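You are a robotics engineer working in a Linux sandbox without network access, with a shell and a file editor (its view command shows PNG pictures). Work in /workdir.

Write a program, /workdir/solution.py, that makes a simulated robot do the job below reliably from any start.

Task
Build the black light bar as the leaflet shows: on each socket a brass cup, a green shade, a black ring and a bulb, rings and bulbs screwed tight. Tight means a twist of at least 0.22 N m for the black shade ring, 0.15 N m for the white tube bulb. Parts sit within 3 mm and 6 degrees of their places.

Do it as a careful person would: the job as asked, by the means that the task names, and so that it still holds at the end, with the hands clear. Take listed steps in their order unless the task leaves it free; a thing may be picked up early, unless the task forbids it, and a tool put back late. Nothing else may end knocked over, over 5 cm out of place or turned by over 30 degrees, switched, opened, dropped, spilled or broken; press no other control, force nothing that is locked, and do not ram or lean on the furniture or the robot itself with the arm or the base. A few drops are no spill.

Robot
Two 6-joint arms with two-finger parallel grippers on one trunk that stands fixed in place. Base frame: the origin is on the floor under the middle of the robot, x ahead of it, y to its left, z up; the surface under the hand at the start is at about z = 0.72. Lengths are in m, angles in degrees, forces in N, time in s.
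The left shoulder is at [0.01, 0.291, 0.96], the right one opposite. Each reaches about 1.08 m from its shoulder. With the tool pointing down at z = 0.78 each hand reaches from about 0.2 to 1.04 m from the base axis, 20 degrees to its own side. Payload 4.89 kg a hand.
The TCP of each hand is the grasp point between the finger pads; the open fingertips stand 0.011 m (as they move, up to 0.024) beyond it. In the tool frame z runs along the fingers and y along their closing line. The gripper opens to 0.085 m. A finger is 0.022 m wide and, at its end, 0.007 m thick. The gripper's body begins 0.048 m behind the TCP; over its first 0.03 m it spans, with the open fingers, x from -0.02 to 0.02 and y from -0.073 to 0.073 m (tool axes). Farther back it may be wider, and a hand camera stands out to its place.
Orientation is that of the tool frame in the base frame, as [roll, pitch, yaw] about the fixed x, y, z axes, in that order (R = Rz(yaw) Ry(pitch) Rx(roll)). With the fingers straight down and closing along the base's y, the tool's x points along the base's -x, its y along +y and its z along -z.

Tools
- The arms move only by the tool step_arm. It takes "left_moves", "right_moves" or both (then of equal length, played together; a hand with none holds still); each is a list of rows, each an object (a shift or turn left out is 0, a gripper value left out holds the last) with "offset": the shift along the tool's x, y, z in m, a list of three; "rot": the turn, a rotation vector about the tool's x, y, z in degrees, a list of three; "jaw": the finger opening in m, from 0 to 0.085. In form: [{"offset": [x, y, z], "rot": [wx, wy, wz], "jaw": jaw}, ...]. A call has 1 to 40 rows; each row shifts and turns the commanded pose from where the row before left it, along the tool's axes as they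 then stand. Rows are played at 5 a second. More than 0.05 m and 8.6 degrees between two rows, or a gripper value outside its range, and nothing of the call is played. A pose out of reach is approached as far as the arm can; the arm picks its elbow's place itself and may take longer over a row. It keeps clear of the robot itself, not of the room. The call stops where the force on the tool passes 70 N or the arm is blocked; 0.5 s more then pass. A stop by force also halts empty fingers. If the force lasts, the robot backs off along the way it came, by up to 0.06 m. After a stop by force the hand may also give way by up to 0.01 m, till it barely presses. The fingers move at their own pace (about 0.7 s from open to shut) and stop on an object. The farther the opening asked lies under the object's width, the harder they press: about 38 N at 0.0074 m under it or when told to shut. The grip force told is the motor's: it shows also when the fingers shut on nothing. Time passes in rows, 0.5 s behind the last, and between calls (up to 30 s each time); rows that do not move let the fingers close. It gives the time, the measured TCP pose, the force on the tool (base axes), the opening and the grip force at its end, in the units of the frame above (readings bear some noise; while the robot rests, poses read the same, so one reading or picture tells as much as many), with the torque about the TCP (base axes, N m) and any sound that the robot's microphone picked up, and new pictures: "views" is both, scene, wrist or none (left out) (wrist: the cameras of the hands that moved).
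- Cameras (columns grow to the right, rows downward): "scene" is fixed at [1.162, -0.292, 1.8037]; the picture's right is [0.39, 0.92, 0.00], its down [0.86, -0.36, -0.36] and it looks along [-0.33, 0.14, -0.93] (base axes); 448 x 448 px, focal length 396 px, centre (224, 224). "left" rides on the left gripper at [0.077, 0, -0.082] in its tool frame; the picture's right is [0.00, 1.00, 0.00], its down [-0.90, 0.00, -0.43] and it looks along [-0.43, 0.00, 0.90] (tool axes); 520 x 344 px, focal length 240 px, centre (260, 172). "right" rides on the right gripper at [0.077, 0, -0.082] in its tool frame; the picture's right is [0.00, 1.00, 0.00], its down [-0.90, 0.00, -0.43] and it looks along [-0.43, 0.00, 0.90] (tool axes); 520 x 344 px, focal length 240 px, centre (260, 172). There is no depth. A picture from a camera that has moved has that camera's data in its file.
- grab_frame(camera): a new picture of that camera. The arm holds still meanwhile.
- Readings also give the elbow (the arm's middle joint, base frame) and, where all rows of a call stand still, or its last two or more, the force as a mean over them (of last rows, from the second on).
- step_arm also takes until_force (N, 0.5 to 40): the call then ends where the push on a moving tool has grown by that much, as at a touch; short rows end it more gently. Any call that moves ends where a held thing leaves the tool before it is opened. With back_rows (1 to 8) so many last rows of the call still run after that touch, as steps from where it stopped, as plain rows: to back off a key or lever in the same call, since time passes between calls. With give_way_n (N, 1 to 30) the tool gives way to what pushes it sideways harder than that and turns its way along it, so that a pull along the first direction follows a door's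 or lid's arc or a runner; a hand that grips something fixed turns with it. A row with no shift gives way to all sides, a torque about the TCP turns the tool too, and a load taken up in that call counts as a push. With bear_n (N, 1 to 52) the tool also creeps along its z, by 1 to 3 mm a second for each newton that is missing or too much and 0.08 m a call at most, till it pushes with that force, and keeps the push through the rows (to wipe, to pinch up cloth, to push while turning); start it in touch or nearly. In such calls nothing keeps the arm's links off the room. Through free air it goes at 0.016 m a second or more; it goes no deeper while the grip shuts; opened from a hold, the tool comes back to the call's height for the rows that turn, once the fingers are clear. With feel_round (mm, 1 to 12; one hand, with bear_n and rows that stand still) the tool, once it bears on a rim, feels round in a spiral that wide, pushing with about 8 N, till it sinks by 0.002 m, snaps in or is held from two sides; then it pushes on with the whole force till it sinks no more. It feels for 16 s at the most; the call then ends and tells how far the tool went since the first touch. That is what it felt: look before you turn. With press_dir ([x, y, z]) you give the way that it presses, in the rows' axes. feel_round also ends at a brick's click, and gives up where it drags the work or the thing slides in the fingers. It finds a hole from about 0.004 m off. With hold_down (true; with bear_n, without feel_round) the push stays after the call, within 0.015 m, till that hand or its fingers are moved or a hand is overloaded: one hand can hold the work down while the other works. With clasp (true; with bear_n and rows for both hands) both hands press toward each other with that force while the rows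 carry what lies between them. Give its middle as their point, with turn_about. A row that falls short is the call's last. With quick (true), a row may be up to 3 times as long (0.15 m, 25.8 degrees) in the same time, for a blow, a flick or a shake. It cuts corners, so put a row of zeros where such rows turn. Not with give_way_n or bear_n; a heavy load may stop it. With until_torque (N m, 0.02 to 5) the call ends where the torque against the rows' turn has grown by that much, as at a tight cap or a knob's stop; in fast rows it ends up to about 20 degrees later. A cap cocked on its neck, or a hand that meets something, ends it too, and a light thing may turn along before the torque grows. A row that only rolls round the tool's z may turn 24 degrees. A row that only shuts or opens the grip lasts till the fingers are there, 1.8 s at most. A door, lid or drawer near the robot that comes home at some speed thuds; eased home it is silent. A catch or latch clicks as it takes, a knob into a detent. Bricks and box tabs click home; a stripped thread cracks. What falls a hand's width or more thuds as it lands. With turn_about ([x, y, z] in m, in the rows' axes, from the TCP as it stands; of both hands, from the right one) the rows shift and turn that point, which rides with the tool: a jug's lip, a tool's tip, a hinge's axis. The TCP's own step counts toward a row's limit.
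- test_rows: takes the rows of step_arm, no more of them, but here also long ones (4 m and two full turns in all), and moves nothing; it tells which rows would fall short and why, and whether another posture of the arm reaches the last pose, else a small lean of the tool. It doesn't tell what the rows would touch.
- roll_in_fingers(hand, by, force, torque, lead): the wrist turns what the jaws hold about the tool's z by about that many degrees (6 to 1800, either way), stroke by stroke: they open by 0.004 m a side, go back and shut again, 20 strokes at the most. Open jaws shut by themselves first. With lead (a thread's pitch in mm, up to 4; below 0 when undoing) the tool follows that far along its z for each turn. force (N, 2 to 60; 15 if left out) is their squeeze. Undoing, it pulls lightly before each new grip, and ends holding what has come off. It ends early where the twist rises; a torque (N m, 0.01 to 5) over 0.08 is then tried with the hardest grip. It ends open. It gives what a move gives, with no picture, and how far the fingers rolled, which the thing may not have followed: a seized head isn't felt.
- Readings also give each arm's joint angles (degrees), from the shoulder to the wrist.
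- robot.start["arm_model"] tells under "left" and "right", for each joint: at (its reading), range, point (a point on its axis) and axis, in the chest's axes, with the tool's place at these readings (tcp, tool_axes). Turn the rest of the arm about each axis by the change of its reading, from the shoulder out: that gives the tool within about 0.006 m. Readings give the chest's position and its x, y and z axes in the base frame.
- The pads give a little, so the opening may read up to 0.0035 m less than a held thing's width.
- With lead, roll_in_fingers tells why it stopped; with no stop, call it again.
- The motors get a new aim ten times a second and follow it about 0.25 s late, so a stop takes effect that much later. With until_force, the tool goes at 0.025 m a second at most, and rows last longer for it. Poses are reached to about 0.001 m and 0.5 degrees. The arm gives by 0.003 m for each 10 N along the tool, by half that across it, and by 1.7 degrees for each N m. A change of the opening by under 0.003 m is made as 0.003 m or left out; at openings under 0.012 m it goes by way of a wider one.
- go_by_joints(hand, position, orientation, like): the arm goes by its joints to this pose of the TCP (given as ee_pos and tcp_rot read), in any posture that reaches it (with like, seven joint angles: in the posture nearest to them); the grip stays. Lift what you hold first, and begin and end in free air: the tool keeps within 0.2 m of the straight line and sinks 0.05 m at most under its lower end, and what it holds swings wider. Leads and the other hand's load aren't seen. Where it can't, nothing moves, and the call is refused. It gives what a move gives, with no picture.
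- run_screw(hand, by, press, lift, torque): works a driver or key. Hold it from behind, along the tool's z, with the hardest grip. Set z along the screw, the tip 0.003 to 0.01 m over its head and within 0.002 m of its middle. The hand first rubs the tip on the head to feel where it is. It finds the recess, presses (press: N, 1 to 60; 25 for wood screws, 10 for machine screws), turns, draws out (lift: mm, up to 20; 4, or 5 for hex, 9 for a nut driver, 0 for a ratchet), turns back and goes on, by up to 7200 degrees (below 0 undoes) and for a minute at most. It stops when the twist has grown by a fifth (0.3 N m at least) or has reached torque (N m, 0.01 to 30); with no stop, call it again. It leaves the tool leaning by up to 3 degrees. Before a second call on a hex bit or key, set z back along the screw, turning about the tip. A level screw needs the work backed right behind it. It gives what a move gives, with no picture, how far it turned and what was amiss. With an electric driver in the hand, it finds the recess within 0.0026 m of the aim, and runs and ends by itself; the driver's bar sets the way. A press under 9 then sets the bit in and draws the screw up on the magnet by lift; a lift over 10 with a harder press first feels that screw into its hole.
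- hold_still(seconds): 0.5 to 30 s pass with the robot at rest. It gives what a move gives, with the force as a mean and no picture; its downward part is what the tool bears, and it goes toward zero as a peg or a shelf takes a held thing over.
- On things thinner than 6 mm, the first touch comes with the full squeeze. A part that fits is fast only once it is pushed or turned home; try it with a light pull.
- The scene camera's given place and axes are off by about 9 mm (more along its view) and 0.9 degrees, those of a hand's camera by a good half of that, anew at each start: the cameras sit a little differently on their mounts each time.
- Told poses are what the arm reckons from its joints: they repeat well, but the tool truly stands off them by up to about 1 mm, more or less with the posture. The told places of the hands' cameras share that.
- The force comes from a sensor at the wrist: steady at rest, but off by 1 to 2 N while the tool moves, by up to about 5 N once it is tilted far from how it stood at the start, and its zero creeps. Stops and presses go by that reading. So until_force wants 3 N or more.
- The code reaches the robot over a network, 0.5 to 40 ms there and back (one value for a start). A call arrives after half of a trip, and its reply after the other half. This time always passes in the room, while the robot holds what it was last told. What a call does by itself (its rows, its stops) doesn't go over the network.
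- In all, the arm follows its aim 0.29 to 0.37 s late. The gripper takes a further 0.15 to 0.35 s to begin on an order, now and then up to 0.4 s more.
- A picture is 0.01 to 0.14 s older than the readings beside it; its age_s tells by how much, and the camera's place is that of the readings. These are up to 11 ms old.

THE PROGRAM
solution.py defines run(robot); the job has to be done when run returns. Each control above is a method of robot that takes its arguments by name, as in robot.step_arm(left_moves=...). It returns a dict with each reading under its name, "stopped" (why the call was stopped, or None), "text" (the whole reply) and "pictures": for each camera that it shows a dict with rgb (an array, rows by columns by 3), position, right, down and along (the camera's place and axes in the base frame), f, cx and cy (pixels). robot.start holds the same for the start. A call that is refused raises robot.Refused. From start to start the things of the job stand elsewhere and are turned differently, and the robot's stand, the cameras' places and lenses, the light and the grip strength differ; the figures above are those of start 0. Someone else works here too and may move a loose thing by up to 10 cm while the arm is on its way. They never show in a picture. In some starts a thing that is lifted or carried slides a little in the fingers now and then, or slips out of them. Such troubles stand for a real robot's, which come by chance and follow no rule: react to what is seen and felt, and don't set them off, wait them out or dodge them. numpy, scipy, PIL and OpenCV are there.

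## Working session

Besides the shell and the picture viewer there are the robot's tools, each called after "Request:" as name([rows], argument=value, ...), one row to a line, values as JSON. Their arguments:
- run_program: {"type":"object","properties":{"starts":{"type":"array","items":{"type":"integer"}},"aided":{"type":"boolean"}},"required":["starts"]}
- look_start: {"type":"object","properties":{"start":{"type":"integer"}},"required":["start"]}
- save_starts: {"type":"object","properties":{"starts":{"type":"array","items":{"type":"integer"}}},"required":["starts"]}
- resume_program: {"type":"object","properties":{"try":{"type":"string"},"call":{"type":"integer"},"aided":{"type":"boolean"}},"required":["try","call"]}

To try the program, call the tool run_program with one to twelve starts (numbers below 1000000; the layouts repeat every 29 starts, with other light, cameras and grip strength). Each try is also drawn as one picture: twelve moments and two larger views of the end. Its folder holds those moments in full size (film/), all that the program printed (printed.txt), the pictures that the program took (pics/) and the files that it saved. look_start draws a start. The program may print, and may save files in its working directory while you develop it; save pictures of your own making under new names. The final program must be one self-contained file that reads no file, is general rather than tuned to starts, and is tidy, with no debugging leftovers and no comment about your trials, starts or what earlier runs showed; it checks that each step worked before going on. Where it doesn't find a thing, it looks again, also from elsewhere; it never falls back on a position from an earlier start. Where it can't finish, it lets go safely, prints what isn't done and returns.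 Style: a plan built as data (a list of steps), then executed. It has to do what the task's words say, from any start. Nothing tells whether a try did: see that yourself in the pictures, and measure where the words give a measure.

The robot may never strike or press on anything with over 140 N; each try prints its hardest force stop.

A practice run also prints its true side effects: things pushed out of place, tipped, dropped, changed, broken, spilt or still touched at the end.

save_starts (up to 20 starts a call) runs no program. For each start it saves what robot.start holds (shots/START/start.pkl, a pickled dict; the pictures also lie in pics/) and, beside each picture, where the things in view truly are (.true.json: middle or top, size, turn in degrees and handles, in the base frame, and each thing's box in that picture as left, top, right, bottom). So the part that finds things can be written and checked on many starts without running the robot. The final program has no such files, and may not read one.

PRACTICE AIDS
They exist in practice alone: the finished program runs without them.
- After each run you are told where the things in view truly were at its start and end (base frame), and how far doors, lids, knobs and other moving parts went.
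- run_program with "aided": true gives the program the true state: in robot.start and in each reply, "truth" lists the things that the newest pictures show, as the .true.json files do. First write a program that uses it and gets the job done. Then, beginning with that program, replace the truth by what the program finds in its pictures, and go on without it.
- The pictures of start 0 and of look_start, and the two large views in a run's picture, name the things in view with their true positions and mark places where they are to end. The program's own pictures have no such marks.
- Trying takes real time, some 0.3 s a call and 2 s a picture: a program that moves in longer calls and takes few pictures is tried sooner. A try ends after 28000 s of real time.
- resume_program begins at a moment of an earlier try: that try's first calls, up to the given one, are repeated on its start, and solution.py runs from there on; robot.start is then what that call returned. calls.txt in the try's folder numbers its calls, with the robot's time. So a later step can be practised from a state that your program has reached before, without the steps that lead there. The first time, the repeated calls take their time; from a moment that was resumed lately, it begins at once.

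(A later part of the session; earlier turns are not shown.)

```bash
cd /workdir && sed -n 1101,1620p solution.py
```

```text
    def search(self, kind, rests, spots, count):
        """The poses, each a resting pose shifted to one of the spots, at which a thing's edges stand out most."""
        sort = KINDS[kind]
        middles = spots + place(rests[0], sort.middle * Z)
        spots = spots[self.shows(middles, []) & (local(self.pose, middles)[:, 2] < SIGHT)]
        if not len(spots):
            return []
        centre = spots.mean(0) + TABLE * Z
        logs, span = self.softened(kind, centre), np.linalg.norm(self.eye - centre)
        tiles = np.unique(np.floor((spots - spots.min(0)) / (0.2 * span)), axis=0, return_inverse=True)[1].ravel()
        scores = np.zeros((len(spots), len(rests)))
        for tile, (index, rest) in product(range(tiles.max() + 1), enumerate(rests)):
            group = spots[tiles == tile]
            thing, offsets = Thing(kind, shift(group.mean(0)) @ rest), group - group.mean(0)
            scores[tiles == tile, index] = (self.likeness(thing, [], offsets, thin=3) if thing.dim else
                                            self.contrast(logs, thing.edges(self.eye), sort.grid, offsets))
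        poses, best = [], scores.max(1)
        while len(poses) < count and best.max() > 0.1:
            spot = best.argmax()
            poses.append(shift(spots[spot]) @ rests[scores[spot].argmax()])
            best[np.linalg.norm(spots - spots[spot], axis=1) < 0.5 * sort.size] = 0
        return poses


class Freedom(NamedTuple):
    """How far something may be off: along and about three axes, in metres and degrees."""
    shifts: tuple
    turns: tuple
    axes: np.ndarray = np.eye(3)


ON_TABLE = Freedom((0.02, 0.02, 0.0001), (0.03, 0.03, 15))
ROUGHLY = Freedom((0.02, 0.02, 0.02), (0.03, 0.03, 15))
NEARLY_FIXED = Freedom((0.004, 0.004, 0.0001), (0.03, 0.03, 0.3))
IN_BLOCK = Freedom((0.003, 0.003, 0.0001), (1, 1, 0.1))
ON_SOCKET = Freedom((0.002, 0.002, 0.01), (4, 4, 0.1))
ANYHOW = Freedom((0.01, 0.01, 0.01), (15, 15, 15))
HAND_CAMERA = Freedom((0.006, 0.006, 0.006), (0.6, 0.6, 0.6))


class Fit:
    """Moves things and camera mounts, within their freedom, until they agree with the edges in pictures."""

    def __init__(self, freedoms):
        self.freedoms = freedoms
        self.slots = {body: slice(6 * index, 6 * index + 6) for index, body in enumerate(freedoms)}
        self.starts = {body: (body.pose, body.middle) for body in freedoms}
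        self.spread = np.concatenate([np.r_[f.shifts, np.radians(f.turns)] for f in freedoms.values()])
        self.state = np.zeros(len(self.spread))

    def slopes(self, match):
        """How the misses of a match change with the state."""
        view, thing = match.view, match.thing
        points = place(thing.pose, match.points)
        seen = local(view.pose, points)
        pull = np.c_[match.normals, -(match.normals * seen[:, :2]).sum(1) / seen[:, 2]] * view.focal / seen[:, 2:]
        slopes = np.zeros((len(points), len(self.state)))
        levers = (view.mount, seen, -pull), (thing, points - thing.middle, pull @ view.pose[:3, :3].T)
        for body, arms, pulls in levers:
            if body in self.slots:
                axes = self.freedoms[body].axes
                slopes[:, self.slots[body]] = np.c_[pulls @ axes, np.cross(arms, pulls) @ axes]
        return slopes * self.spread

    def solve(self, matches, slack):
        """Settle on these matches; one that misses by much more than slack pixels counts for little."""
        for _ in range(4):
            stiffness, load = np.eye(len(self.state)), -self.state
            for match in matches:
                misses, slopes = match.misses(), self.slopes(match)
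                weighted = slopes.T * match.weights / (1 + (misses / slack) ** 2)
                stiffness, load = stiffness + weighted @ slopes, load - weighted @ misses
            self.state = self.state + np.linalg.solve(stiffness, load)
            for body, (pose, middle) in self.starts.items():
                offset, spin = (self.state * self.spread)[self.slots[body]].reshape(2, 3) @ self.freedoms[body].axes.T
                body.pose = shift(offset) @ about(middle, frame(Rotation.from_rotvec(spin).as_matrix())) @ pose

    def run(self, pairs, things, reach):
        """Match and solve in turn on pairs of a view and a thing, from this reach in metres down to a pixel or two."""
        for share in (1.0, 0.6, 0.3, 0.15, 0.0):
            reaches = [max(2.0, np.ceil(share * reach * view.scale(thing.middle))) for view, thing in pairs]
            matches = [view.match(thing, things, pixels) for (view, thing), pixels in zip(pairs, reaches)]
            self.solve(matches, max(reaches) / 4)


def witnesses(views, thing, others):
    """The few views that show the most of a thing, and show it largest."""
    worth = {view: view.share(thing, others) ** 2 * view.scale(thing.middle) for view in views}
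    return [view for view in sorted(views, key=worth.get, reverse=True)[:3] if worth[view] >= 0.4 * max(worth.values())]


def accord(views, thing, others, least=0.25):
    return np.mean([view.agreement(thing, others, least) for view in views])


def snap(views, thing, others, freedom, reach):
    """Move a thing to where the views show it, if that is within reach."""
    if thing.dim:
        for step in (reach / 2, reach / 6, reach / 18):
            offsets = patch((0, 0), 2 * step, step)
            likeness = sum(view.likeness(thing, others, offsets) for view in views)
            thing.pose = shift(offsets[likeness.argmax()] * (likeness.max() > 0)) @ thing.pose
    if not thing.dim or thing.axis[2] < 0.8 or views[0].close_to(thing):
        Fit({thing: freedom}).run([(view, thing) for view in views], others, reach / 3 if thing.dim else reach)


def locate(views, thing, others, freedom, motions, least=0.25, enough=GOOD, toll=0):
    """Fit a thing from where it should be and, till it fits well enough, from after each of these motions.

    Returns the best agreement, less a toll for each metre moved, and its pose; the thing itself stays as it is."""
    best, views = (0.0, thing.pose), witnesses(views, thing, others)
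    for motion in [np.eye(4), *motions]:
        if best[0] < enough:
            guess = Thing(thing.kind, motion @ thing.pose)
            snap(views, guess, others, freedom, 0.004)
            merit = accord(views, guess, others, least) - toll * gap(thing.pose, guess.pose)[0]
            best = max(best, (merit, guess.pose), key=lambda pair: pair[0])
    return best


def tell_ends(views, thing, others):
    """The glass of a lying bulb is much alike at both ends, so fit the bulb both ways round and keep the better."""
    if thing.kind == "bulb" and thing.axis[2] < 0.8:
        half_turn = about(place(thing.pose, BULB_GLASS * Z), turn(Z, 180))
        slides = shift(np.outer((-0.006, 0.006), thing.axis * (1, 1, 0)))     # a fit may catch on the thread's ridges
        same, turned = (locate(views, Thing(thing.kind, pose), others, ON_TABLE, slides, least=1)
                        for pose in (thing.pose, half_turn @ thing.pose))
        thing.pose = turned[1] if turned[0] > same[0] + 0.04 else same[1]


def nudges(*distances):
    """Level shifts to all sides by each of these distances."""
    return shift([way * distance for distance in distances
                  for way in spokes(np.linspace(0, 2 * np.pi, round(distance / 0.001), endpoint=False))])


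def patch(centre, half, step):
    """A square grid of spots on the floor plan."""
    axes = [np.arange(middle - reach, middle + reach + 1e-9, step)
            for middle, reach in zip(centre[:2], np.broadcast_to(half, 2))]
    return np.stack(np.meshgrid(*axes, [0.0]), -1).reshape(-1, 3)


def overlaps(thing, others):
    if thing.kind not in PARTS:
        return any(other.distance(thing.middle) < 0.01 for other in others)
    centres, radii = thing.balls()
    if thing.kind == "bulb" and thing.axis[2] > 0.8:
        others = [other for other in others if other.kind != "block"]
    nested = thing.kind != "shade" and thing.pose[2, 3] > TABLE + 0.001
    return any((other.distance(centres) - 0.3 * radii).min() < 0 or
               np.linalg.norm(other.middle - thing.middle) < 0.02 and not (nested and other.kind == "shade")
               for other in others)


def distinct(found):
    """Of things with their agreements, the likeliest first, without those that a likelier one leaves no room for."""
    kept = []
    for agreement, thing in sorted(found, key=lambda pair: -pair[0]):
        if not overlaps(thing, [other for _, other in kept]):
            kept.append((agreement, thing))
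    return kept


def candidates(views, kind, rests, spots, known, count):
    """Up to count things of a kind that the views may show on these spots, each with its agreement."""
    found = []
    for view in views:
        for pose in view.search(kind, rests, spots, count + 4):
            thing = Thing(kind, pose)
            settled = [other for agreement, other in found if agreement > GOOD]
            if not any(np.linalg.norm(other.middle - thing.middle) < 0.02 for other in settled):
                best = witnesses(views, thing, known)
                snap(best, thing, known, ON_TABLE, 1.5 * KINDS[kind].grid)
                if accord(best, thing, known) > LIKELY:
                    tell_ends(best, thing, known)
                if not overlaps(thing, known):
                    found = distinct(found + [(accord(best, thing, known, 0.6), thing)])
        if sum(agreement > GOOD + 0.04 for agreement, _ in found) >= count:
            break
    return found[:count]


def any_pose(views, rough, others):
    """The pose, at any slant and at any depth along the first view's sight, in which the views best show a part.

    Returns the agreement and the part."""
    kind, grid, ray = rough.kind, KINDS[rough.kind].grid, rough.middle - views[0].eye
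    rises = np.arange(-0.028, 0.05, 1.5 * grid)
    offsets = np.concatenate([patch((0, 0), 4 * grid, grid) + ray * rise / ray[2] for rise in rises])
    logs, seeds = [view.softened(kind, rough.middle) for view in views], []
    for rest in slants(kind):
        thing = Thing(kind, shift(rough.middle * (1, 1, 0)) @ rest)
        score = sum(view.contrast(log, view.edges(thing, []), grid, offsets) for view, log in zip(views, logs))
        seeds.append((score.max(), Thing(kind, shift(offsets[score.argmax()]) @ thing.pose)))
    fits = []
    for _, thing in sorted(seeds, key=lambda seed: -seed[0])[:4]:
        for reach in (1.5 * grid, grid):
            Fit({thing: ANYHOW}).run([(view, thing) for view in views], others, reach)
        fits.append((accord(views, thing, others, 0.4), thing))
    return max(fits, key=lambda fit: fit[0])


def find_propped(views, kind, spots, known):
    """The best agreement of these views with a part that lies on or against the known things, and that part."""
    rests, best = slants(kind), (0.0, None)
    level = place(rests[0], KINDS[kind].middle * Z)
    spots = spots[np.min([thing.distance(spots + level) for thing in known], axis=0) < KINDS[kind].size + 0.005]
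    for view in views if len(views) > 1 else ():
        for pose in view.search(kind, rests, spots[np.linalg.norm(spots + level - view.eye, axis=1) < 0.4], 3):
            rough = Thing(kind, pose)
            others = witnesses([other for other in views if other is not view], rough, known)
            if all(other.share(rough, known) > 0.15 for other in others):
                agreement, thing = any_pose([view] + others, rough, known)
                if agreement > best[0] and not overlaps(thing, known):
                    best = agreement, thing
            if best[0] > GOOD:
                return best
    return best


# --------------------------------------------------------------------------- motion

class Rig:
    """The robot's controls and its latest readings."""

    def __init__(self, robot):
        self.robot, self.readings = robot, dict(robot.start)

    def call(self, control, **arguments):
        try:
            reply = getattr(self.robot, control)(**arguments)
        except self.robot.Refused as refusal:
            raise Trouble(f"{control} was refused: {refusal}") from None
        self.readings.update(reply)
        return reply


def eased(length, stride):
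    """Shares of a way at which to put rows so that the hand gathers and loses speed gently."""
    times = np.linspace(0, 1, int(1.5 * length / stride + 2.5 * min(length / stride, 1)) + 2)[1:]
    return times ** 2 * (3 - 2 * times)


def between(start, end, shares):
    spin = Rotation.from_matrix(start[:3, :3].T @ end[:3, :3]).as_rotvec()
    axes = start[:3, :3] @ Rotation.from_rotvec(np.outer(shares, spin)).as_matrix()
    return frame(axes, start[:3, 3] + np.outer(shares, end[:3, 3] - start[:3, 3]))


class Hand:
    """One arm and its gripper: where they are, what they hold, and their moves."""

    STILL = {"offset": [0.0, 0.0, 0.0]}
    TURN_AS_LENGTH = 0.0055   # a degree of turn counts as this much way when rows are spaced

    def __init__(self, rig, room, arm):
        self.rig, self.room, self.arm, self.side = rig, room, arm, arm.side
        self.mount = Mount(np.eye(4))
        self.view = self.camera = None                  # the last view, and the camera's pose in the tool frame
        self.held = self.hold = self.grasp = None       # a part, the tool's pose in its frame, and the grasp

    def reading(self, name):
        return np.array(self.rig.readings[f"{self.side}_{name}"], float)

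    @property
    def pose(self):
        axes = Rotation.from_euler("xyz", self.reading("tcp_rot"), degrees=True).as_matrix()
        return frame(axes, self.reading("ee_pos"))

    @property
    def joints(self):
        return self.arm.joints(self.pose)

    @property
    def opening(self):
        return min(float(self.reading("opening")), 0.085)

    def balls(self):
        """Balls round the hand and what it holds, in the tool frame."""
        balls = hand_balls(self.opening)
        if self.held:
            centres, radii = Thing(self.held.kind, np.linalg.inv(self.hold)).balls()
            balls = np.r_[balls, np.c_[centres, radii, np.zeros_like(radii)]]
        return balls

    def play(self, rows, **options):
        """Play rows; returns the last reply, whose stop, if any, is the caller's to judge."""
        for first in range(0, len(rows), 40):
            reply = self.rig.call("step_arm", **{f"{self.side}_moves": rows[first:first + 40]}, **options)
            if reply["stopped"]:
                break
        if self.held:
            self.held.pose = self.pose @ np.linalg.inv(self.hold)
            if "left the tool" in (reply["stopped"] or "") or abs(self.opening - self.grasp.width) > GRIP_SLACK:
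                lost, self.held = self.held, None
                self.room.things.remove(lost)
                raise Trouble(f"the {lost.kind} slipped out of the {self.side} hand")
        return reply

    def follow(self, poses, **options):
        steps = np.linalg.inv(np.r_[self.pose[None], poses[:-1]]) @ poses
        spins = Rotation.from_matrix(steps[:, :3, :3]).as_rotvec(degrees=True)
        rows = [{"offset": step[:3, 3].tolist(), "rot": spin.tolist()} for step, spin in zip(steps, spins)]
        reply = self.play(rows, **options)
        if reply["stopped"] and not options:
            raise Trouble(f"the {self.side} arm stopped: {reply['stopped']}")
        return reply

    def line(self, goal, stride=0.015):
        """Go straight to a pose through free air."""
        length, turned = gap(self.pose, goal)
        self.follow(between(self.pose, goal, eased(length + turned * self.TURN_AS_LENGTH, stride)))

    def feel(self, goal, force):
        """Go slowly and straight toward a pose; returns whether something was touched on the way."""
        count = int(gap(self.pose, goal)[0] / 0.003) + 1
        poses = between(self.pose, goal, np.arange(1, count + 1) / count)
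        return bool(self.follow(poses, until_force=force)["stopped"])

    def sweep(self, way):
        """Go through joint postures, coming to rest at each."""
        for start, end in zip(way, way[1:]):
            shares = np.linspace(0, 1, 25)
            tools = self.arm.tool(start + shares[:, None] * (end - start))
            steps = [max(length, turned * self.TURN_AS_LENGTH) for length, turned in map(gap, tools, tools[1:])]
            gone = np.r_[0, np.cumsum(steps)]
            if gone[-1] > 1e-4:
                shares = np.interp(eased(gone[-1], 0.028 if self.held else 0.04) * gone[-1], gone, shares)
                self.follow(self.arm.tool(start + shares[:, None] * (end - start)))

    def travel(self, goal):
        """Go to a pose by a way that is clear of everything."""
        try:
            self.sweep(self.room.route(self.arm, self.joints, self.arm.joints(goal), self.balls(), (self.held,)))
            length, turned = gap(self.pose, goal)
            if length > 0.01 or turned > 3:
                raise Trouble(f"the {self.side} arm fell short by {length * 1000:.0f} mm and {turned:.0f} degrees")
        except Trouble:
            self.room.hitches.append(goal)
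            raise

    def reach_down(self, goal, thing):
        """Lower the open fingers round a part, ready to stop at a touch."""
        if self.feel(goal, 7):
            if gap(self.pose, goal)[0] > 0.003:
                self.room.hitches.append(goal)
                raise Trouble(f"the hand met something on the way down to the {thing.kind}")
            self.line(shift(0.001 * way_out(goal)) @ self.pose)

    def park(self):
        if np.abs(self.joints - Arm.PARKED).max() > 2:
            self.travel(self.arm.tool(Arm.PARKED))

    def set_jaw(self, opening):
        if abs(opening - self.opening) > 0.001:
            self.play([{"jaw": float(np.clip(opening, 0, 0.085))}] + [self.STILL] * 4)

    def grip(self, thing, grasp, pick):
        """Shut the fingers firmly on a part and make sure that it is between them."""
        self.set_jaw(grasp.width - 0.014)
        if abs(self.opening - grasp.width) > GRIP_SLACK:
            found = self.opening
            self.set_jaw(grasp.opening)
            raise Trouble(f"the fingers found {found * 1000:.0f} mm where the {thing.kind} should be")
        off_centre = local(self.pose, pick[:3, 3])[1]
        thing.pose = shift(-off_centre * self.pose[:3, 1]) @ thing.pose
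        self.held, self.hold, self.grasp = thing, np.linalg.inv(thing.pose) @ self.pose, grasp

    def release(self, opening):
        self.held = None
        self.set_jaw(opening)

    def shields(self, tool):
        """Balls round what may hide things from the camera: the gripper, its own arm and the other arm."""
        balls = hand_balls(self.opening)
        balls = balls[balls[:, 0] < 0.04]
        own = [column[:Arm.LONG_LINKS] for column in self.arm.balls(self.arm.joints(tool), balls)[:2]]
        pieces = (place(tool, balls[:, :3]), balls[:, 3] + 0.0015), own, self.room.idle[self.side]
        return [np.concatenate(column) for column in zip(*pieces)]

    def look(self):
        picture = self.play([self.STILL] * 2, views="wrist")["pictures"][self.side]
        self.view = View(picture, self.mount, self.shields(self.pose))
        self.camera = np.linalg.inv(self.pose) @ self.view.told
        return self.view

    def sight(self, tool):
        """The geometry of the view that the camera would have with the tool at this pose."""
        view = copy(self.view)
        view.told, view.shields = tool @ self.camera, self.shields(tool)
        return view

    def back_off(self):
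        """Rise from wherever the fingers are to where they are over the parts, but not into the leaning leaflet."""
        poses = shift(np.arange(0.005, 0.17, 0.005)[:, None] * way_out(self.pose)) @ self.pose
        joints = self.arm.joints(poses)
        free = self.arm.in_range(joints) & (poses[:, 2, 3] < TABLE + 0.2)
        centres, radii, _ = self.arm.balls(joints, self.balls())
        for leaflet in self.room.all("leaflet"):
            room = (leaflet.distance(centres) - radii).min(-1)
            free &= room >= min(room[0], 0)
        poses = poses[np.logical_and.accumulate(free)]
        if len(poses):
            self.line(poses[-1], 0.008)


def make_way(hands, worker):
    """Only one arm is over the table at a time."""
    for hand in hands:
        if hand is not worker:
            hand.park()


# ---------------------------------------------------------------- finding the things

WORK_AREA = (0.7, 0.0), (0.45, 0.8)         # middle and half size of the floor plan that the arms can reach
# Where the right hand looks from, higher than anything on the table: its place, yaw and pitch. The left one mirrors it.
LOOKOUTS = (((0.45, -0.3, 1.3), 45, -20), ((0.55, -0.3, 1.3), 90, 0),
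            ((0.65, -0.4, 1.18), 45, 20), ((0.65, -0.15, 1.3), 0, -20))


def find_bar(view, centre, half):
    """The bar is where three sockets stand in a row. Returns its agreement and the bar as it appears."""
    spots = patch(centre, half, KINDS["socket"].grid)
    sockets = [thing.pose[:3, 3] for _, thing in candidates([view], "socket", [STANDING], spots, [], 8)]
    found = []
    for a, b in combinations(sockets, 2):
        steps = np.linalg.norm(b - a) / (SOCKETS[1] - SOCKETS[0])
        for middle in [(a + b) / 2] if abs(steps - 2) < 0.15 else [a, b] if abs(steps - 1) < 0.08 else []:
            bar = Thing("bar", shift(middle) @ turn(Z, np.degrees(np.arctan2(*(b - a)[1::-1]))))
            Fit({bar: ROUGHLY}).run([(view, bar)], [], 0.006)
            found.append((view.agreement(bar, [], 0.8), bar))
    return max(found, key=lambda pair: pair[0], default=(0.0, None))


def bar_sightings(views, centre, half):
    """The views that show the bar at about the same place, each with the bar as it appears there."""
    def near(bar):
        return [(view, other) for view, other in seen if np.linalg.norm((other.middle - bar.middle)[:2]) < 0.05]

    seen = []
    for view in views:
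        agreement, bar = find_bar(view, centre, half)
        if agreement > SEEN:
            seen.append((view, bar))
        if agreement > SURE:
            centre, half = bar.middle, 0.2
    return max((near(bar) for _, bar in seen), key=len, default=[])


def like_bar(apparent, bar):
    """The pose of an apparent bar, turned end for end if it runs against the known one."""
    return apparent.pose @ turn(Z, 180 * (apparent.pose[:3, 0] @ bar.pose[:3, 0] < 0))


def on_table_top(pose):
    return shift(pose[:3, 3] * (1, 1, 0)) @ STANDING @ turn(Z, np.degrees(np.arctan2(*pose[1::-1, 0])))


def find_more(views, kind, rests, spots, known, count):
    """Up to count things of a kind that the views show and that are not known yet, each with its agreement."""
    for thing in known:
        spots = spots[thing.distance(spots + place(rests[0], KINDS[kind].middle * Z)) > 0.008]
    found = candidates(views, kind, rests, spots, known, count)
    if kind == "bulb":
        for block, hole in product([thing for thing in known if thing.kind == "block"], BLOCK_HOLES):
            bulb = Thing(kind, block.pose @ shift((hole, 0, 0.004)))
            best = witnesses(views, bulb, known)
            snap(best, bulb, known, IN_BLOCK, 0.005)
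            if not overlaps(bulb, known):
                found.append((accord(best, bulb, known, 0.6), bulb))
    return distinct(found)[:count]


class TableMap:
    """Where the views show bare table, on a grid that runs along and across the bar."""

    STEP = 0.01

    def __init__(self, views, bar, things):
        self.pose = bar.pose
        self.along, self.across = np.arange(-80, 81) * self.STEP, np.arange(-70, 71) * self.STEP
        grid = np.stack(np.meshgrid(self.along, self.across, [0.0], indexing="ij"), -1)[:, :, 0]
        self.points = place(self.pose, grid)
        sample = bar.distance(self.points) < 0.12
        votes = np.zeros((2,) + sample.shape)
        for view in views:
            seen = view.shows(self.points.reshape(-1, 3), things, 0.008).reshape(sample.shape)
            colour = np.log(view.sample(cv2.GaussianBlur(view.rgb, (0, 0), 1.0), view.pixels(self.points)) + 8)
            if (seen & sample).sum() > 100:
                colour -= np.median(colour[seen & sample], axis=0)
                light = colour.mean(-1)
                tint = np.linalg.norm(colour - light[..., None], axis=-1)
                votes += seen, seen & (tint < 0.11) & (np.abs(light) < 0.8)
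        self.seen, self.bare = cells = np.array([votes[0] > 0, votes[1] > 0.7 * votes[0]])
        self.sides = [self.edge(self.across, *cells[:, np.abs(self.along) < 0.45].sum(1), way) for way in (-1, 1)]
        self.within = (self.across > self.sides[0] + 0.025) & (self.across < self.sides[1] - 0.025)
        self.ends = [self.edge(self.along, *cells[..., self.within].sum(2), way) for way in (-1, 1)]

    def edge(self, places, seen, bare, way):
        """How far one way the table is seen to go: till strip after strip shows next to nothing of it."""
        order = np.flatnonzero((places * way > 0) & (seen >= 18))[::way]
        if not len(order):
            raise Trouble("too little of the table is to be seen")
        gain = np.cumsum(np.minimum(bare[order] / seen[order] / 0.25 - 1, 1))
        going = np.logical_and.accumulate(np.maximum.accumulate(gain) - gain < 5)
        return places[order[gain[going].argmax()]] + way * self.STEP / 2

    def spots(self, step, inset):
        """Spots on the floor plan that lie this far inside the table's edges."""
        low, high = np.array([self.ends, self.sides]).T
        return place(self.pose, patch((low + high) / 2, (high - low) / 2 - inset, step)) * (1, 1, 0)

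    def open_spots(self, step):
        """Spots on the table where a part could be, which leaves out the middle of any clutter."""
        spots = self.spots(step, 0.012)
        clutter = cv2.blur((self.seen & ~self.bare).astype(np.float32), (13, 13))
        cells = np.rint((local(self.pose, spots)[:, :2] - (self.along[0], self.across[0])) / self.STEP).astype(int)
```

```bash
cd /workdir && sed -n 1621,1900p solution.py
```

```text
        return spots[clutter[tuple(np.clip(cells, 0, np.array(clutter.shape) - 1).T)] < 0.62]

    def bounds(self, things, free):
        """Places to keep out of: a wall where the table isn't seen to go on, and whatever else stands beyond the job.

        The free points are known to lie on this side of any wall."""
        def beyond(way, start, height):
            return Box((0.5, 2.0, height), self.pose @ shift((way * (start + 0.5), 0, 0)))

        boxes = []
        unknown = (self.seen & ~self.bare)[:, self.within].sum(1) >= 5
        unknown |= self.seen[:, self.within].mean(1) < 0.3
        for way, end in zip((-1, 1), self.ends):
            job = max(way * local(self.pose, thing.middle)[0] + min(KINDS[thing.kind].size, 0.06) for thing in things)
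            clear = min(way * self.along[unknown & (way * self.along > job + 0.02)], default=0.8) - 0.015
            if way * end < self.along[-1] - 0.06:
                wall = max(way * end, job - 0.02, *(way * local(self.pose, free)[:, 0]))
                boxes.append(beyond(way, wall + 0.033, 2.0))
            if clear < way * end - 0.06:
                boxes += [beyond(way, clear, 0.1), beyond(way, clear + 0.17, 0.3)]
        return boxes


class Eyes:
    """Finds the things and keeps the room's record of them true."""

    def __init__(self, rig, room, hands):
        self.rig, self.room, self.hands = rig, room, hands
        self.views, self.sightings, self.phantoms = [], [], []
        self.table, self.tours = None, 0

    def tour(self):
        """Take views of the whole table from the lookouts, turned a little differently each time."""
        self.views, aside = [], (0, -12, 8)[self.tours % 3]
        self.tours += 1
        for hand in self.hands:
            make_way(self.hands, None)
            for spot, yaw, pitch in LOOKOUTS:
                mirror = hand.arm.mirror
                tool = shift(spot * mirror) @ turn(Z, (yaw + aside) * mirror[1]) @ turn(Y, 180 + pitch)
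                hand.sweep([hand.joints, hand.arm.joints(tool)])
                self.views.append(hand.look())
            hand.sweep([hand.joints, Arm.PARKED])

    def survey(self):
        """Find the bar, the leaflet, the bulb block, the edges of the table and the parts in the views of the tour."""
        seen = bar_sightings(self.views, *WORK_AREA)
        if len(seen) < 3:
            raise Trouble("the bar is nowhere to be seen")
        self.room.things, self.sightings = [Thing("bar", on_table_top(seen[0][1].pose))], []
        self.align(seen)
        self.find_furniture("leaflet", patch(self.room.bar.middle, 0.48, KINDS["leaflet"].grid))
        self.find_furniture("block", patch(self.room.bar.middle, 0.5, KINDS["block"].grid))
        self.map_table()
        self.complete(self.views, SEEN + 0.1)
        self.map_table()

    def align(self, seen):
        """Fit the bar and the cameras' mounts to these further sightings of the bar and to the earlier ones."""
        bar = self.room.bar
        for view, apparent in seen:
            self.sightings.append(view.match(Thing("bar", like_bar(apparent, bar)), [], 2)._replace(thing=bar))
        for hand in self.hands:
            hand.mount.pose = np.eye(4)
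        fit = Fit({bar: ON_TABLE._replace(shifts=(1, 1, 1e-4)), **{hand.mount: HAND_CAMERA for hand in self.hands}})
        for slack in (30, 5, 1):
            fit.solve(self.sightings, slack)
        fit.run([(match.view, bar) for match in self.sightings], [], 0.003)
        if np.median([match.view.agreement(bar, []) for match in self.sightings]) < SEEN:
            raise Trouble("the views of the sockets don't agree")

    def find_furniture(self, kind, spots):
        """Find the one thing of this kind anew; if the views don't show it, it is taken to be where it last was."""
        others = [thing for thing in self.room.things if thing.kind != kind]
        for agreement, thing in find_more(self.views, kind, usual_rests(kind), spots, others, 1):
            if agreement > SEEN:
                self.room.things = others + [thing]
        if not self.room.all(kind):
            raise Trouble(f"the {kind} is nowhere to be seen")

    def map_table(self):
        self.table = TableMap(self.views, self.room.bar, self.room.things)
        parked = np.concatenate([centres + side * radii[:, None] * Y
                                 for centres, radii in self.room.idle.values() for side in (-1, 1)])
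        self.room.bounds = self.table.bounds(self.room.things, parked)
        self.room.spots = self.table.spots(0.02, 0.075)

    def calibrate(self, planner):
        """Learn exactly how the hand cameras sit by looking at the sockets from close by and from several sides."""
        seen = []
        for hand in self.hands:
            views = [self.look_from(hand, tool) for tool in planner.calibration_views(hand)]
            close = bar_sightings(views, self.room.bar.middle, 0.23)
            if len(close) < 4 or np.linalg.norm((close[0][1].middle - self.room.bar.middle)[:2]) > 0.05:
                raise Trouble(f"the {hand.side} camera saw too little of the sockets")
            seen += close
        self.align(seen)
        self.room.doubt = 0.0

    def missing(self):
        return [kind for kind in ("shade", "bulb", "cup", "ring") if len(self.room.all(kind)) < len(SOCKETS)]

    def complete(self, views, least, fallen=False, near=None):
        """Add the missing parts that these views show; only a look from near by may overrule an earlier one."""
        things = self.room.things
        for kind in self.missing():
            spots = self.table.open_spots(KINDS[kind].grid)
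            if near is not None:
                spots = spots[np.linalg.norm(spots[:, :2] - near[:2], axis=1) < 0.2]
            count = len(SOCKETS) - len(self.room.all(kind)) + len(self.phantoms)
            found = find_more(views, kind, usual_rests(kind), spots, things, count)
            if fallen and kind in SLEEVES:
                found += find_more(views, kind, yawed(kind, lying(kind), 180), spots, things, count)
            for agreement, thing in sorted(found, key=lambda pair: -pair[0]):
                fooled = near is None and any(np.linalg.norm(thing.middle - spot) < 0.02 for spot in self.phantoms)
                if agreement > least and kind in self.missing() and not fooled and not overlaps(thing, things):
                    things.append(thing)

    def refit(self, views, thing, least):
        """Bring a thing on the table to where the views show it, if that is near by; returns whether it is."""
        in_block = thing.kind == "bulb" and thing.axis[2] > 0.8
        freedom = IN_BLOCK._replace(shifts=(0.01, 0.01, 1e-4)) if in_block else ON_TABLE
        others = self.room.without(thing)
        agreement, pose = locate(views, thing, others, freedom, nudges(0.006, 0.012))
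        if agreement > least:
            thing.pose = pose
        if agreement > max(least, LIKELY):
            tell_ends(views, thing, others)
        thing.proven |= agreement > GOOD
        return agreement > least

    def in_sight(self, views, thing):
        return any(view.share(thing, self.room.things) > 0.5 for view in views)

    def look_from(self, hand, tool):
        make_way(self.hands, hand)
        hand.travel(tool)
        return hand.look()

    def look_round(self, view, target):
        """Refit a part and its neighbours from a close view; those that have gone are sought near by."""
        things = self.room.things
        near = [thing for thing in self.room.on_table() + self.room.all("block")
                if thing is target or thing.distance(target.middle) < 0.1 and self.in_sight([view], thing)]
        for thing in near:
            least = 0.2 if thing is not target else LIKELY if thing.dim else SEEN
            if not self.refit([view], thing, least) and thing.kind in PARTS:
                things.remove(thing)
                self.complete([view], GOOD, near=target.middle)
                if thing.kind in self.missing() and thing is target:
                    self.phantoms.append(thing.middle)
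                    raise Trouble(f"a {thing.kind} is not where it was thought to be")
                if thing.kind in self.missing():
                    things.append(thing)

    def take_stock(self, planner):
        """Bring the record up to date with the views of the tour, and look closely at what they leave in doubt."""
        views = self.views
        if self.refit_bar(views) < LIKELY:
            self.seek_bar(views)
        for thing in self.room.all("leaflet") + self.room.all("block"):
            if not self.refit(views, thing, SEEN):
                self.find_furniture(thing.kind, patch(thing.middle, 0.15, KINDS[thing.kind].grid))
        for thing in self.room.on_table():
            if self.in_sight(views, thing) and not self.refit(views, thing, LIKELY):
                self.room.things.remove(thing)
        self.complete(views, SEEN + 0.1)
        self.complete(views, SEEN + 0.1, fallen=True)
        self.seek_on_sockets(planner)
        self.seek(planner)
        self.complete(views, LIKELY, fallen=True)
        if self.missing():
            raise Trouble(f"a {self.missing()[0]} is nowhere to be seen")
        self.map_table()
        for thing in self.room.on_table():
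            if thing in self.room.things and not thing.proven and not (self.refit(views, thing, GOOD) and thing.proven):
                vantage = planner.vantage(self.hands, thing.middle, 0.25)
                if not vantage:
                    self.room.things.remove(thing)
                    self.phantoms.append(thing.middle)
                    raise Trouble(f"what looks like a {thing.kind} lies out of reach")
                self.look_round(self.look_from(*vantage), thing)

    def seek(self, planner):
        """Seek the missing parts from near by: all over the table and, failing that, on and against other things."""
        views = []
        for spot in sorted(self.table.spots(0.2, 0.1), key=lambda spot: np.linalg.norm(spot - self.room.bar.middle)):
            vantage = self.missing() and planner.vantage(self.hands, spot + TABLE * Z)
            if vantage:
                views.append(self.look_from(*vantage))
                self.complete(views[-1:], SEEN + 0.1, fallen=True, near=spot)
        for kind in self.missing():
            agreement, thing = find_propped(views, kind, self.table.spots(KINDS[kind].grid, 0.01), self.room.things)
            if agreement > SEEN + 0.05:
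                self.room.things.append(thing)

    def seek_on_sockets(self, planner):
        for kind in self.missing():
            for socket in self.room.open_to(Thing(kind, STANDING)):
                thing = Thing(kind, self.room.seat(socket, SOCKET_TOP), socket=socket)
                if kind in self.missing():
                    self.room.things.append(thing)
                    if not self.inspect(thing, [], self.hands, planner):
                        self.room.things.remove(thing)

    def seek_bar(self, views):
        """Find the bar anew after it has been shifted."""
        seen = bar_sightings(views, self.room.bar.middle, 0.3)
        if len(seen) >= 3:
            self.room.move_bar(on_table_top(like_bar(seen[0][1], self.room.bar)))
            self.refit_bar(views)

    def refit_bar(self, views):
        """Bring the bar, with what is on it, to where the views show it; returns the agreement."""
        bar = self.room.bar
        agreement, pose = locate(views, bar, self.room.without(bar), NEARLY_FIXED, nudges(0.005), 0.05)
        if agreement > LIKELY:
            self.room.move_bar(pose)
        return agreement

    def refit_hold(self, view, hand):
        """See how the part sits in the fingers, between which it may have slid; returns the agreement."""
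        thing, axes = hand.held, hand.pose[:3, :3]
        turns = 4 if thing.kind == "shade" else 0.7, 1.5 if thing.kind == "bulb" else 5, 0.7
        freedom = Freedom((0.004, 0.0005, 0.004), turns, axes)
        slides = shift([length * way @ axes[:, [0, 2, 1]].T for length in (0.005, 0.01) for way in COMPASS])
        agreement, pose = locate([view], thing, self.room.without(thing), freedom, slides, enough=0.87, toll=8)
        if agreement > LIKELY:
            thing.pose, hand.hold = pose, np.linalg.inv(pose) @ hand.pose
        return agreement

    def seating(self, views, thing):
        """How well, and in what pose, views show a part on its socket: on the axis or, failing that, hung up askew."""
        def fitted(pose, freedom, reach):
            guess = Thing(thing.kind, pose)
            Fit({guess: freedom}).run([(view, guess) for view in views], others, reach)
            return accord(views, guess, others), guess.pose

        part, others, top = PARTS[thing.kind], self.room.without(thing), self.room.seat(thing.socket, SOCKET_TOP)
        heights = {part.set_down, part.home, SOCKET_TOP}
        fits = [fitted(self.room.seat(thing.socket, height), ON_SOCKET, 0.004) for height in heights]
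        if max(agreement for agreement, _ in fits) < SURE and len(views) > 1 and thing.kind in SLEEVES:
            for off, way in product((0.006, 0.018), COMPASS):
                askew = shift(off * way) @ about(top[:3, 3], turn(np.cross(Z, way), 29)) @ top @ shift(-0.008 * Z)
                fits.append(fitted(askew, ANYHOW, 0.006))
        possible = [fit for fit in fits if fit[1][2, 3] > TABLE + part.home - SEAT_SLACK]
        return max(possible, key=lambda fit: fit[0], default=(0.0, thing.pose))

    def inspect(self, thing, views, hands, planner):
        """See how a part sits on its socket, from a second side if in doubt; returns whether it is there."""
        def sits():
            return gap(seat, pose)[0] < SEAT_SLACK and angle(pose[:3, 2], Z) < 10

        seat = self.room.seat(thing.socket, PARTS[thing.kind].set_down)
        agreement, pose = self.seating(views, thing) if views else (0.0, seat)
        for _ in range(2 - len(views)):
            vantage = not (agreement > SURE and sits()) and planner.vantage(hands, thing.middle, 0.2, *views)
            if vantage:
                views = views + [self.look_from(*vantage)]
                agreement, pose = self.seating(views, thing)
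        if agreement > SEEN + 0.05:
            thing.seated, thing.pose = sits(), seat if sits() else pose
        return agreement > SEEN + 0.05


# -------------------------------------------------------------------------- the job

class Job:
    """The steps of the job. Each checks its own result, raises Trouble if it isn't right, and may be tried again."""

    def __init__(self, robot):
        model, chest = robot.start["arm_model"], robot.start["chest position"]
        arms = [Arm(side, np.add(model[side]["point"][0], chest)) for side in ("left", "right")]
        self.rig, self.room = Rig(robot), Room(arms)
        self.hands = [Hand(self.rig, self.room, arm) for arm in arms]
        self.eyes, self.planner = Eyes(self.rig, self.room, self.hands), Planner(self.room)

    def hand_of(self, arm):
        """The hand of an arm, the other arm having made way for it."""
        hand = self.hands[self.room.arms.index(arm)]
```

```bash
cd /workdir && sed -n 1901,2177p solution.py
```

```text
        make_way(self.hands, hand)
        return hand

    def clear_view(self):
        parked = Arm.PARKED
        for hand in self.hands:
            rise = hand.arm.tool(parked)[2, 3] - hand.pose[2, 3]
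            hand.line(shift(max(rise, 0) * Z) @ hand.pose)
            hand.sweep([hand.joints, parked])

    def tour(self):
        self.eyes.tour()

    def survey(self):
        self.eyes.survey()

    def calibrate(self):
        self.eyes.calibrate(self.planner)

    def take_stock(self):
        self.eyes.take_stock(self.planner)

    def make_room(self):
        """Move the parts that would be out of reach behind the shades."""
        for _ in range(2 * len(SOCKETS)):
            move = self.planner.early_move()
            if not move:
                return
            self.carry(move)

    def fit(self, kind, count):
        """Bring parts of a kind to the sockets until this many sit there."""
        for _ in range(8):
            if len(self.room.seated(kind)) >= count:
                return
            self.carry(self.planner.next_move(kind))
        raise Trouble(f"no {kind} got to its socket")

    def screw(self, kind, count):
        """Screw parts of a kind down until this many are tight; one whose thread doesn't take is set on anew."""
        for _ in range(5):
            self.fit(kind, count)
            slack = [thing for thing in self.room.seated(kind) if not thing.tight]
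            if not slack:
                return
            self.tighten(slack[0])
        raise Trouble(f"the {kind} doesn't get tight")

    def carry(self, move):
        """Make one carry, unless a close look at the part shows that it has to be planned anew."""
        hand, before = self.hand_of(move.arm), move.thing.pose
        hand.set_jaw(move.grasp.opening)
        hand.travel(self.planner.part_view(hand, table_tracks(move.pick[None])[0, -1], move.thing))
        self.eyes.look_round(hand.look(), move.thing)
        still_there = move.thing in self.room.things and gap(before, move.thing.pose)[0] < 0.015
        move = still_there and self.planner.kept(move, before)
        if move:
            self.take(hand, move)
            if move.socket is None:
                self.put_down(hand, move.drop)
            else:
                self.put_on(hand, move.socket, move.drop)

    def take(self, hand, move):
        thing, (pick, _, near, hover) = move.thing, table_tracks(move.pick[None])[0]
        if gap(hand.pose, hover)[0] > 0.02:
            hand.travel(hover)
        hand.line(near)
        hand.reach_down(pick, thing)
        hand.grip(thing, move.grasp, pick)
        if thing.socket is not None and not self.draw_off(hand):
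            self.leave(hand, thing.socket)
            thing.seated |= thing.kind in SCREWING
            raise Trouble(f"the {thing.kind} holds fast on its socket")
        thing.socket, thing.rolled = None, 0.0
        hand.line(hover, 0.01)

    def put_down(self, hand, drop):
        """Lay the held part on the table."""
        thing = hand.held
        drop, near, _, hover = table_tracks(drop[None])[0]
        hand.travel(hover)
        hand.line(near, 0.01)
        hand.feel(shift(-0.003 * Z) @ drop, 5)
        hand.release(hand.grasp.opening)
        thing.pose = resting(thing)
        hand.line(hover, 0.01)

    def put_on(self, hand, socket, drop):
        """Set the held part on a socket, let go, and see that it sits there.

        A bulb that sinks past the mouth of the thread would only spin there, so it is taken on to another socket."""
        thing = hand.held
        while self.set_on(hand, socket, drop) < -SEAT_SLACK and thing.kind == "bulb":
            thing.refused.add(socket)
            untried = [other for other in self.room.open_to(thing) if other not in thing.refused]
            goal = self.planner.best_socket(hand.arm, thing, hand.hold, untried)
            if not goal or not self.draw_off(hand):
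                break
            socket, drop, _ = goal
        self.leave(hand, socket)

    def set_on(self, hand, socket, drop):
        """Bring the held part down on a socket by sight and by feel; returns how far over its seat it stops."""
        thing = hand.held
        for miss in (0, 0.004, -0.004):     # a part may slide unseen along the camera's line of sight
            hand.travel(self.planner.socket_view(hand, socket_tracks(thing.kind, drop[None])[0, -1], socket))
            view = hand.look()
            if self.eyes.refit_hold(view, hand) < LIKELY:
                self.room.hitches.append(drop)
                raise Trouble(f"the {thing.kind} isn't seen in the fingers as it was taken")
            if self.eyes.refit_bar([view]) < LIKELY:
                raise Trouble("the socket is not where it was")
            cost, drop = self.planner.set_on(hand.arm, thing, hand.hold, socket, like=drop)
            if not np.isfinite(cost):
                raise Trouble(f"the {thing.kind} has shifted too far in the fingers")
            aim = shift(miss * unit(np.cross(drop[:3, 1], Z))) @ drop
            hand.travel(socket_tracks(thing.kind, aim[None])[0, -1])
            if self.insert(hand, aim) or not self.draw_off(hand):
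                return hand.pose[2, 3] - drop[2, 3]
        raise Trouble(f"the {thing.kind} doesn't go onto its socket")

    def insert(self, hand, drop):
        """Lower the held part till it bears, feeling for the opening if it stops short; returns whether it is in."""
        depth = SOCKET_TOP - PARTS[hand.held.kind].set_down
        hand.line(shift((depth + 0.006) * Z) @ drop, 0.005)
        for force in (6, 9):
            hand.feel(shift((drop[2, 3] - 0.009 - hand.pose[2, 3]) * Z) @ hand.pose, force)
            if hand.pose[2, 3] - drop[2, 3] < 0.003:
                return True
        felt = hand.play([Hand.STILL] * 5, bear_n=8, feel_round=5, press_dir=(-hand.pose[2, :3]).tolist())["stopped"]
        short = hand.pose[2, 3] - drop[2, 3]
        hand.line(shift(0.003 * Z) @ hand.pose)     # this takes the push off
        return short < (depth - 0.005 if "held from two sides" in (felt or "") else 0.004)

    def clear_of_socket(self, hand, thing):
        """The pose over the hand's present one at which a part's foot would be well over the socket."""
        return shift(max(TABLE + SOCKET_TOP + 0.015 - thing.pose[2, 3], 0.02) * Z) @ hand.pose

    def draw_off(self, hand):
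        """Lift the held part off a socket with a pull that is too light to lift the bar; returns whether it comes."""
        return not hand.feel(self.clear_of_socket(hand, hand.held), 6)

    def leave(self, hand, socket):
        """Let go of the part on a socket and look at it. One that doesn't sit right stays loose, to be taken again."""
        thing, part = hand.held, PARTS[hand.held.kind]
        hand.release(release_opening(thing.kind))
        thing.pose, thing.socket = self.room.seat(socket, part.set_down), socket
        hand.line(self.clear_of_socket(hand, thing), 0.008)
        if not self.eyes.inspect(thing, [hand.look()], [hand], self.planner):
            self.room.things.remove(thing)
            raise Trouble(f"the {thing.kind} is not on its socket")
        if thing.pose[2, 3] < TABLE + part.set_down - SEAT_SLACK:
            self.room.note_refusal(thing)

    def tighten(self, thing):
        """Screw a part down until the twist rises. One that jams before the end of its thread is undone again."""
        part, hand = PARTS[thing.kind], self.reach_over(thing)
        fast = self.roll(hand, thing)
        jammed = fast and thing.rolled < 0.7 * part.thread
        if jammed:
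            self.rig.call("roll_in_fingers", hand=hand.side, by=-thing.rolled - 360, force=30, lead=-part.pitch)
            hand.set_jaw(part.width + 0.01)
            thing.pose = self.room.seat(thing.socket, part.set_down)
        elif not fast:
            self.room.note_refusal(thing)
        thing.tight = thing.seated = fast and not jammed
        hand.line(shift(0.044 * Z) @ hand.pose, 0.008)

    def reach_over(self, thing):
        """Put open fingers round a part on its socket from above; returns the hand."""
        arm, tool = self.planner.over_socket(thing)
        hand = self.hand_of(arm)
        hand.set_jaw(PARTS[thing.kind].width + 0.01)
        hand.travel(shift(0.035 * Z) @ tool)
        hand.line(shift(0.025 * Z) @ tool, 0.008)
        hand.reach_down(tool, thing)
        return hand

    def roll(self, hand, thing):
        """Turn a part till it withstands its twist twice running; returns False if it goes on turning instead."""
        part = PARTS[thing.kind]
        for _ in range(8):
            reply = self.rig.call("roll_in_fingers", hand=hand.side, by=max(1.1 * part.thread - thing.rolled, 300),
                                  force=18, torque=part.twist, lead=part.pitch)
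            stop, rolled = reply["stopped"], reply.get("fingers rolled", 0.0)
            if stop and "torque asked for" not in stop:
                raise Trouble(f"screwing the {thing.kind} stopped: {stop}")
            thing.rolled += rolled
            height = part.set_down - part.pitch * thing.rolled / 360_000
            thing.pose = self.room.seat(thing.socket, max(height, part.home))
            if stop and rolled < 40:
                return True
            if not stop and thing.rolled > 1.3 * part.thread:
                break
        return False

    def withdraw(self):
        for hand in self.hands:
            hand.park()

    def let_go(self):
        """After trouble: get the fingers clear, and lay down what they hold."""
        for hand in self.hands:
            if not hand.held:
                hand.set_jaw(min(hand.opening + 0.004, 0.085))
            hand.back_off()
            if hand.held:
                self.eyes.refit_hold(hand.look(), hand)
                holds = hand.grasp._replace(pose=hand.hold), hand.grasp
                self.put_down(hand, self.planner.set_down(hand.arm, hand.held, holds))

    def recover(self):
        self.let_go()
        self.tour()
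        if self.room.doubt:
            self.survey()
        else:
            self.take_stock()


def resting(thing):
    """The pose in which a part that is let go just over the table comes to rest."""
    spot = shift(thing.middle * (1, 1, 0))
    if thing.axis[2] > 0.8:
        return spot @ STANDING
    return spot @ turn(Z, np.degrees(np.arctan2(thing.axis[1], thing.axis[0]))) @ lying(thing.kind)


class Step(NamedTuple):
    title: str
    action: object
    arguments: tuple = ()


def build_plan():
    """The leaflet's order: all cups, all shades, the rings, the bulbs."""
    plan = [Step("raise the arms", Job.clear_view),
            Step("look the table over", Job.tour),
            Step("find the bar and the parts", Job.survey),
            Step("calibrate the cameras", Job.calibrate),
            Step("make sure of every part", Job.take_stock)]
    for kind, part in PARTS.items():
        if kind == "shade":
            plan.append(Step("move the parts that the shades would shut in", Job.make_room))
        for count, which in enumerate(("first", "second", "third"), 1):
            plan.append(Step(f"put on the {which} {kind}", Job.fit, (kind, count)))
            if part.pitch:
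                plan.append(Step(f"screw the {which} {kind} tight", Job.screw, (kind, count)))
    return plan + [Step("move the hands clear", Job.withdraw)]


def attempt(job, step, tries=7):
    """Do a step, recovering from trouble between tries; returns whether it is done."""
    for number in range(tries):
        try:
            if number:
                job.recover()
            step.action(job, *step.arguments)
            return True
        except Exception as trouble:     # whatever it is, the hands must not be left as they are
            print(f"Trouble with '{step.title}': {trouble}.")
    return False


def run(robot):
    job, plan = Job(robot), build_plan()
    for index, step in enumerate(plan):
        if not attempt(job, step):
            for action in (job.let_go, job.withdraw):
                try:
                    action()
                except Exception as trouble:
                    print(f"While letting go: {trouble}.")
            print("Not done: " + "; ".join(left.title for left in plan[index:]) + ".")
            return
    print("The light bar is built.")
```

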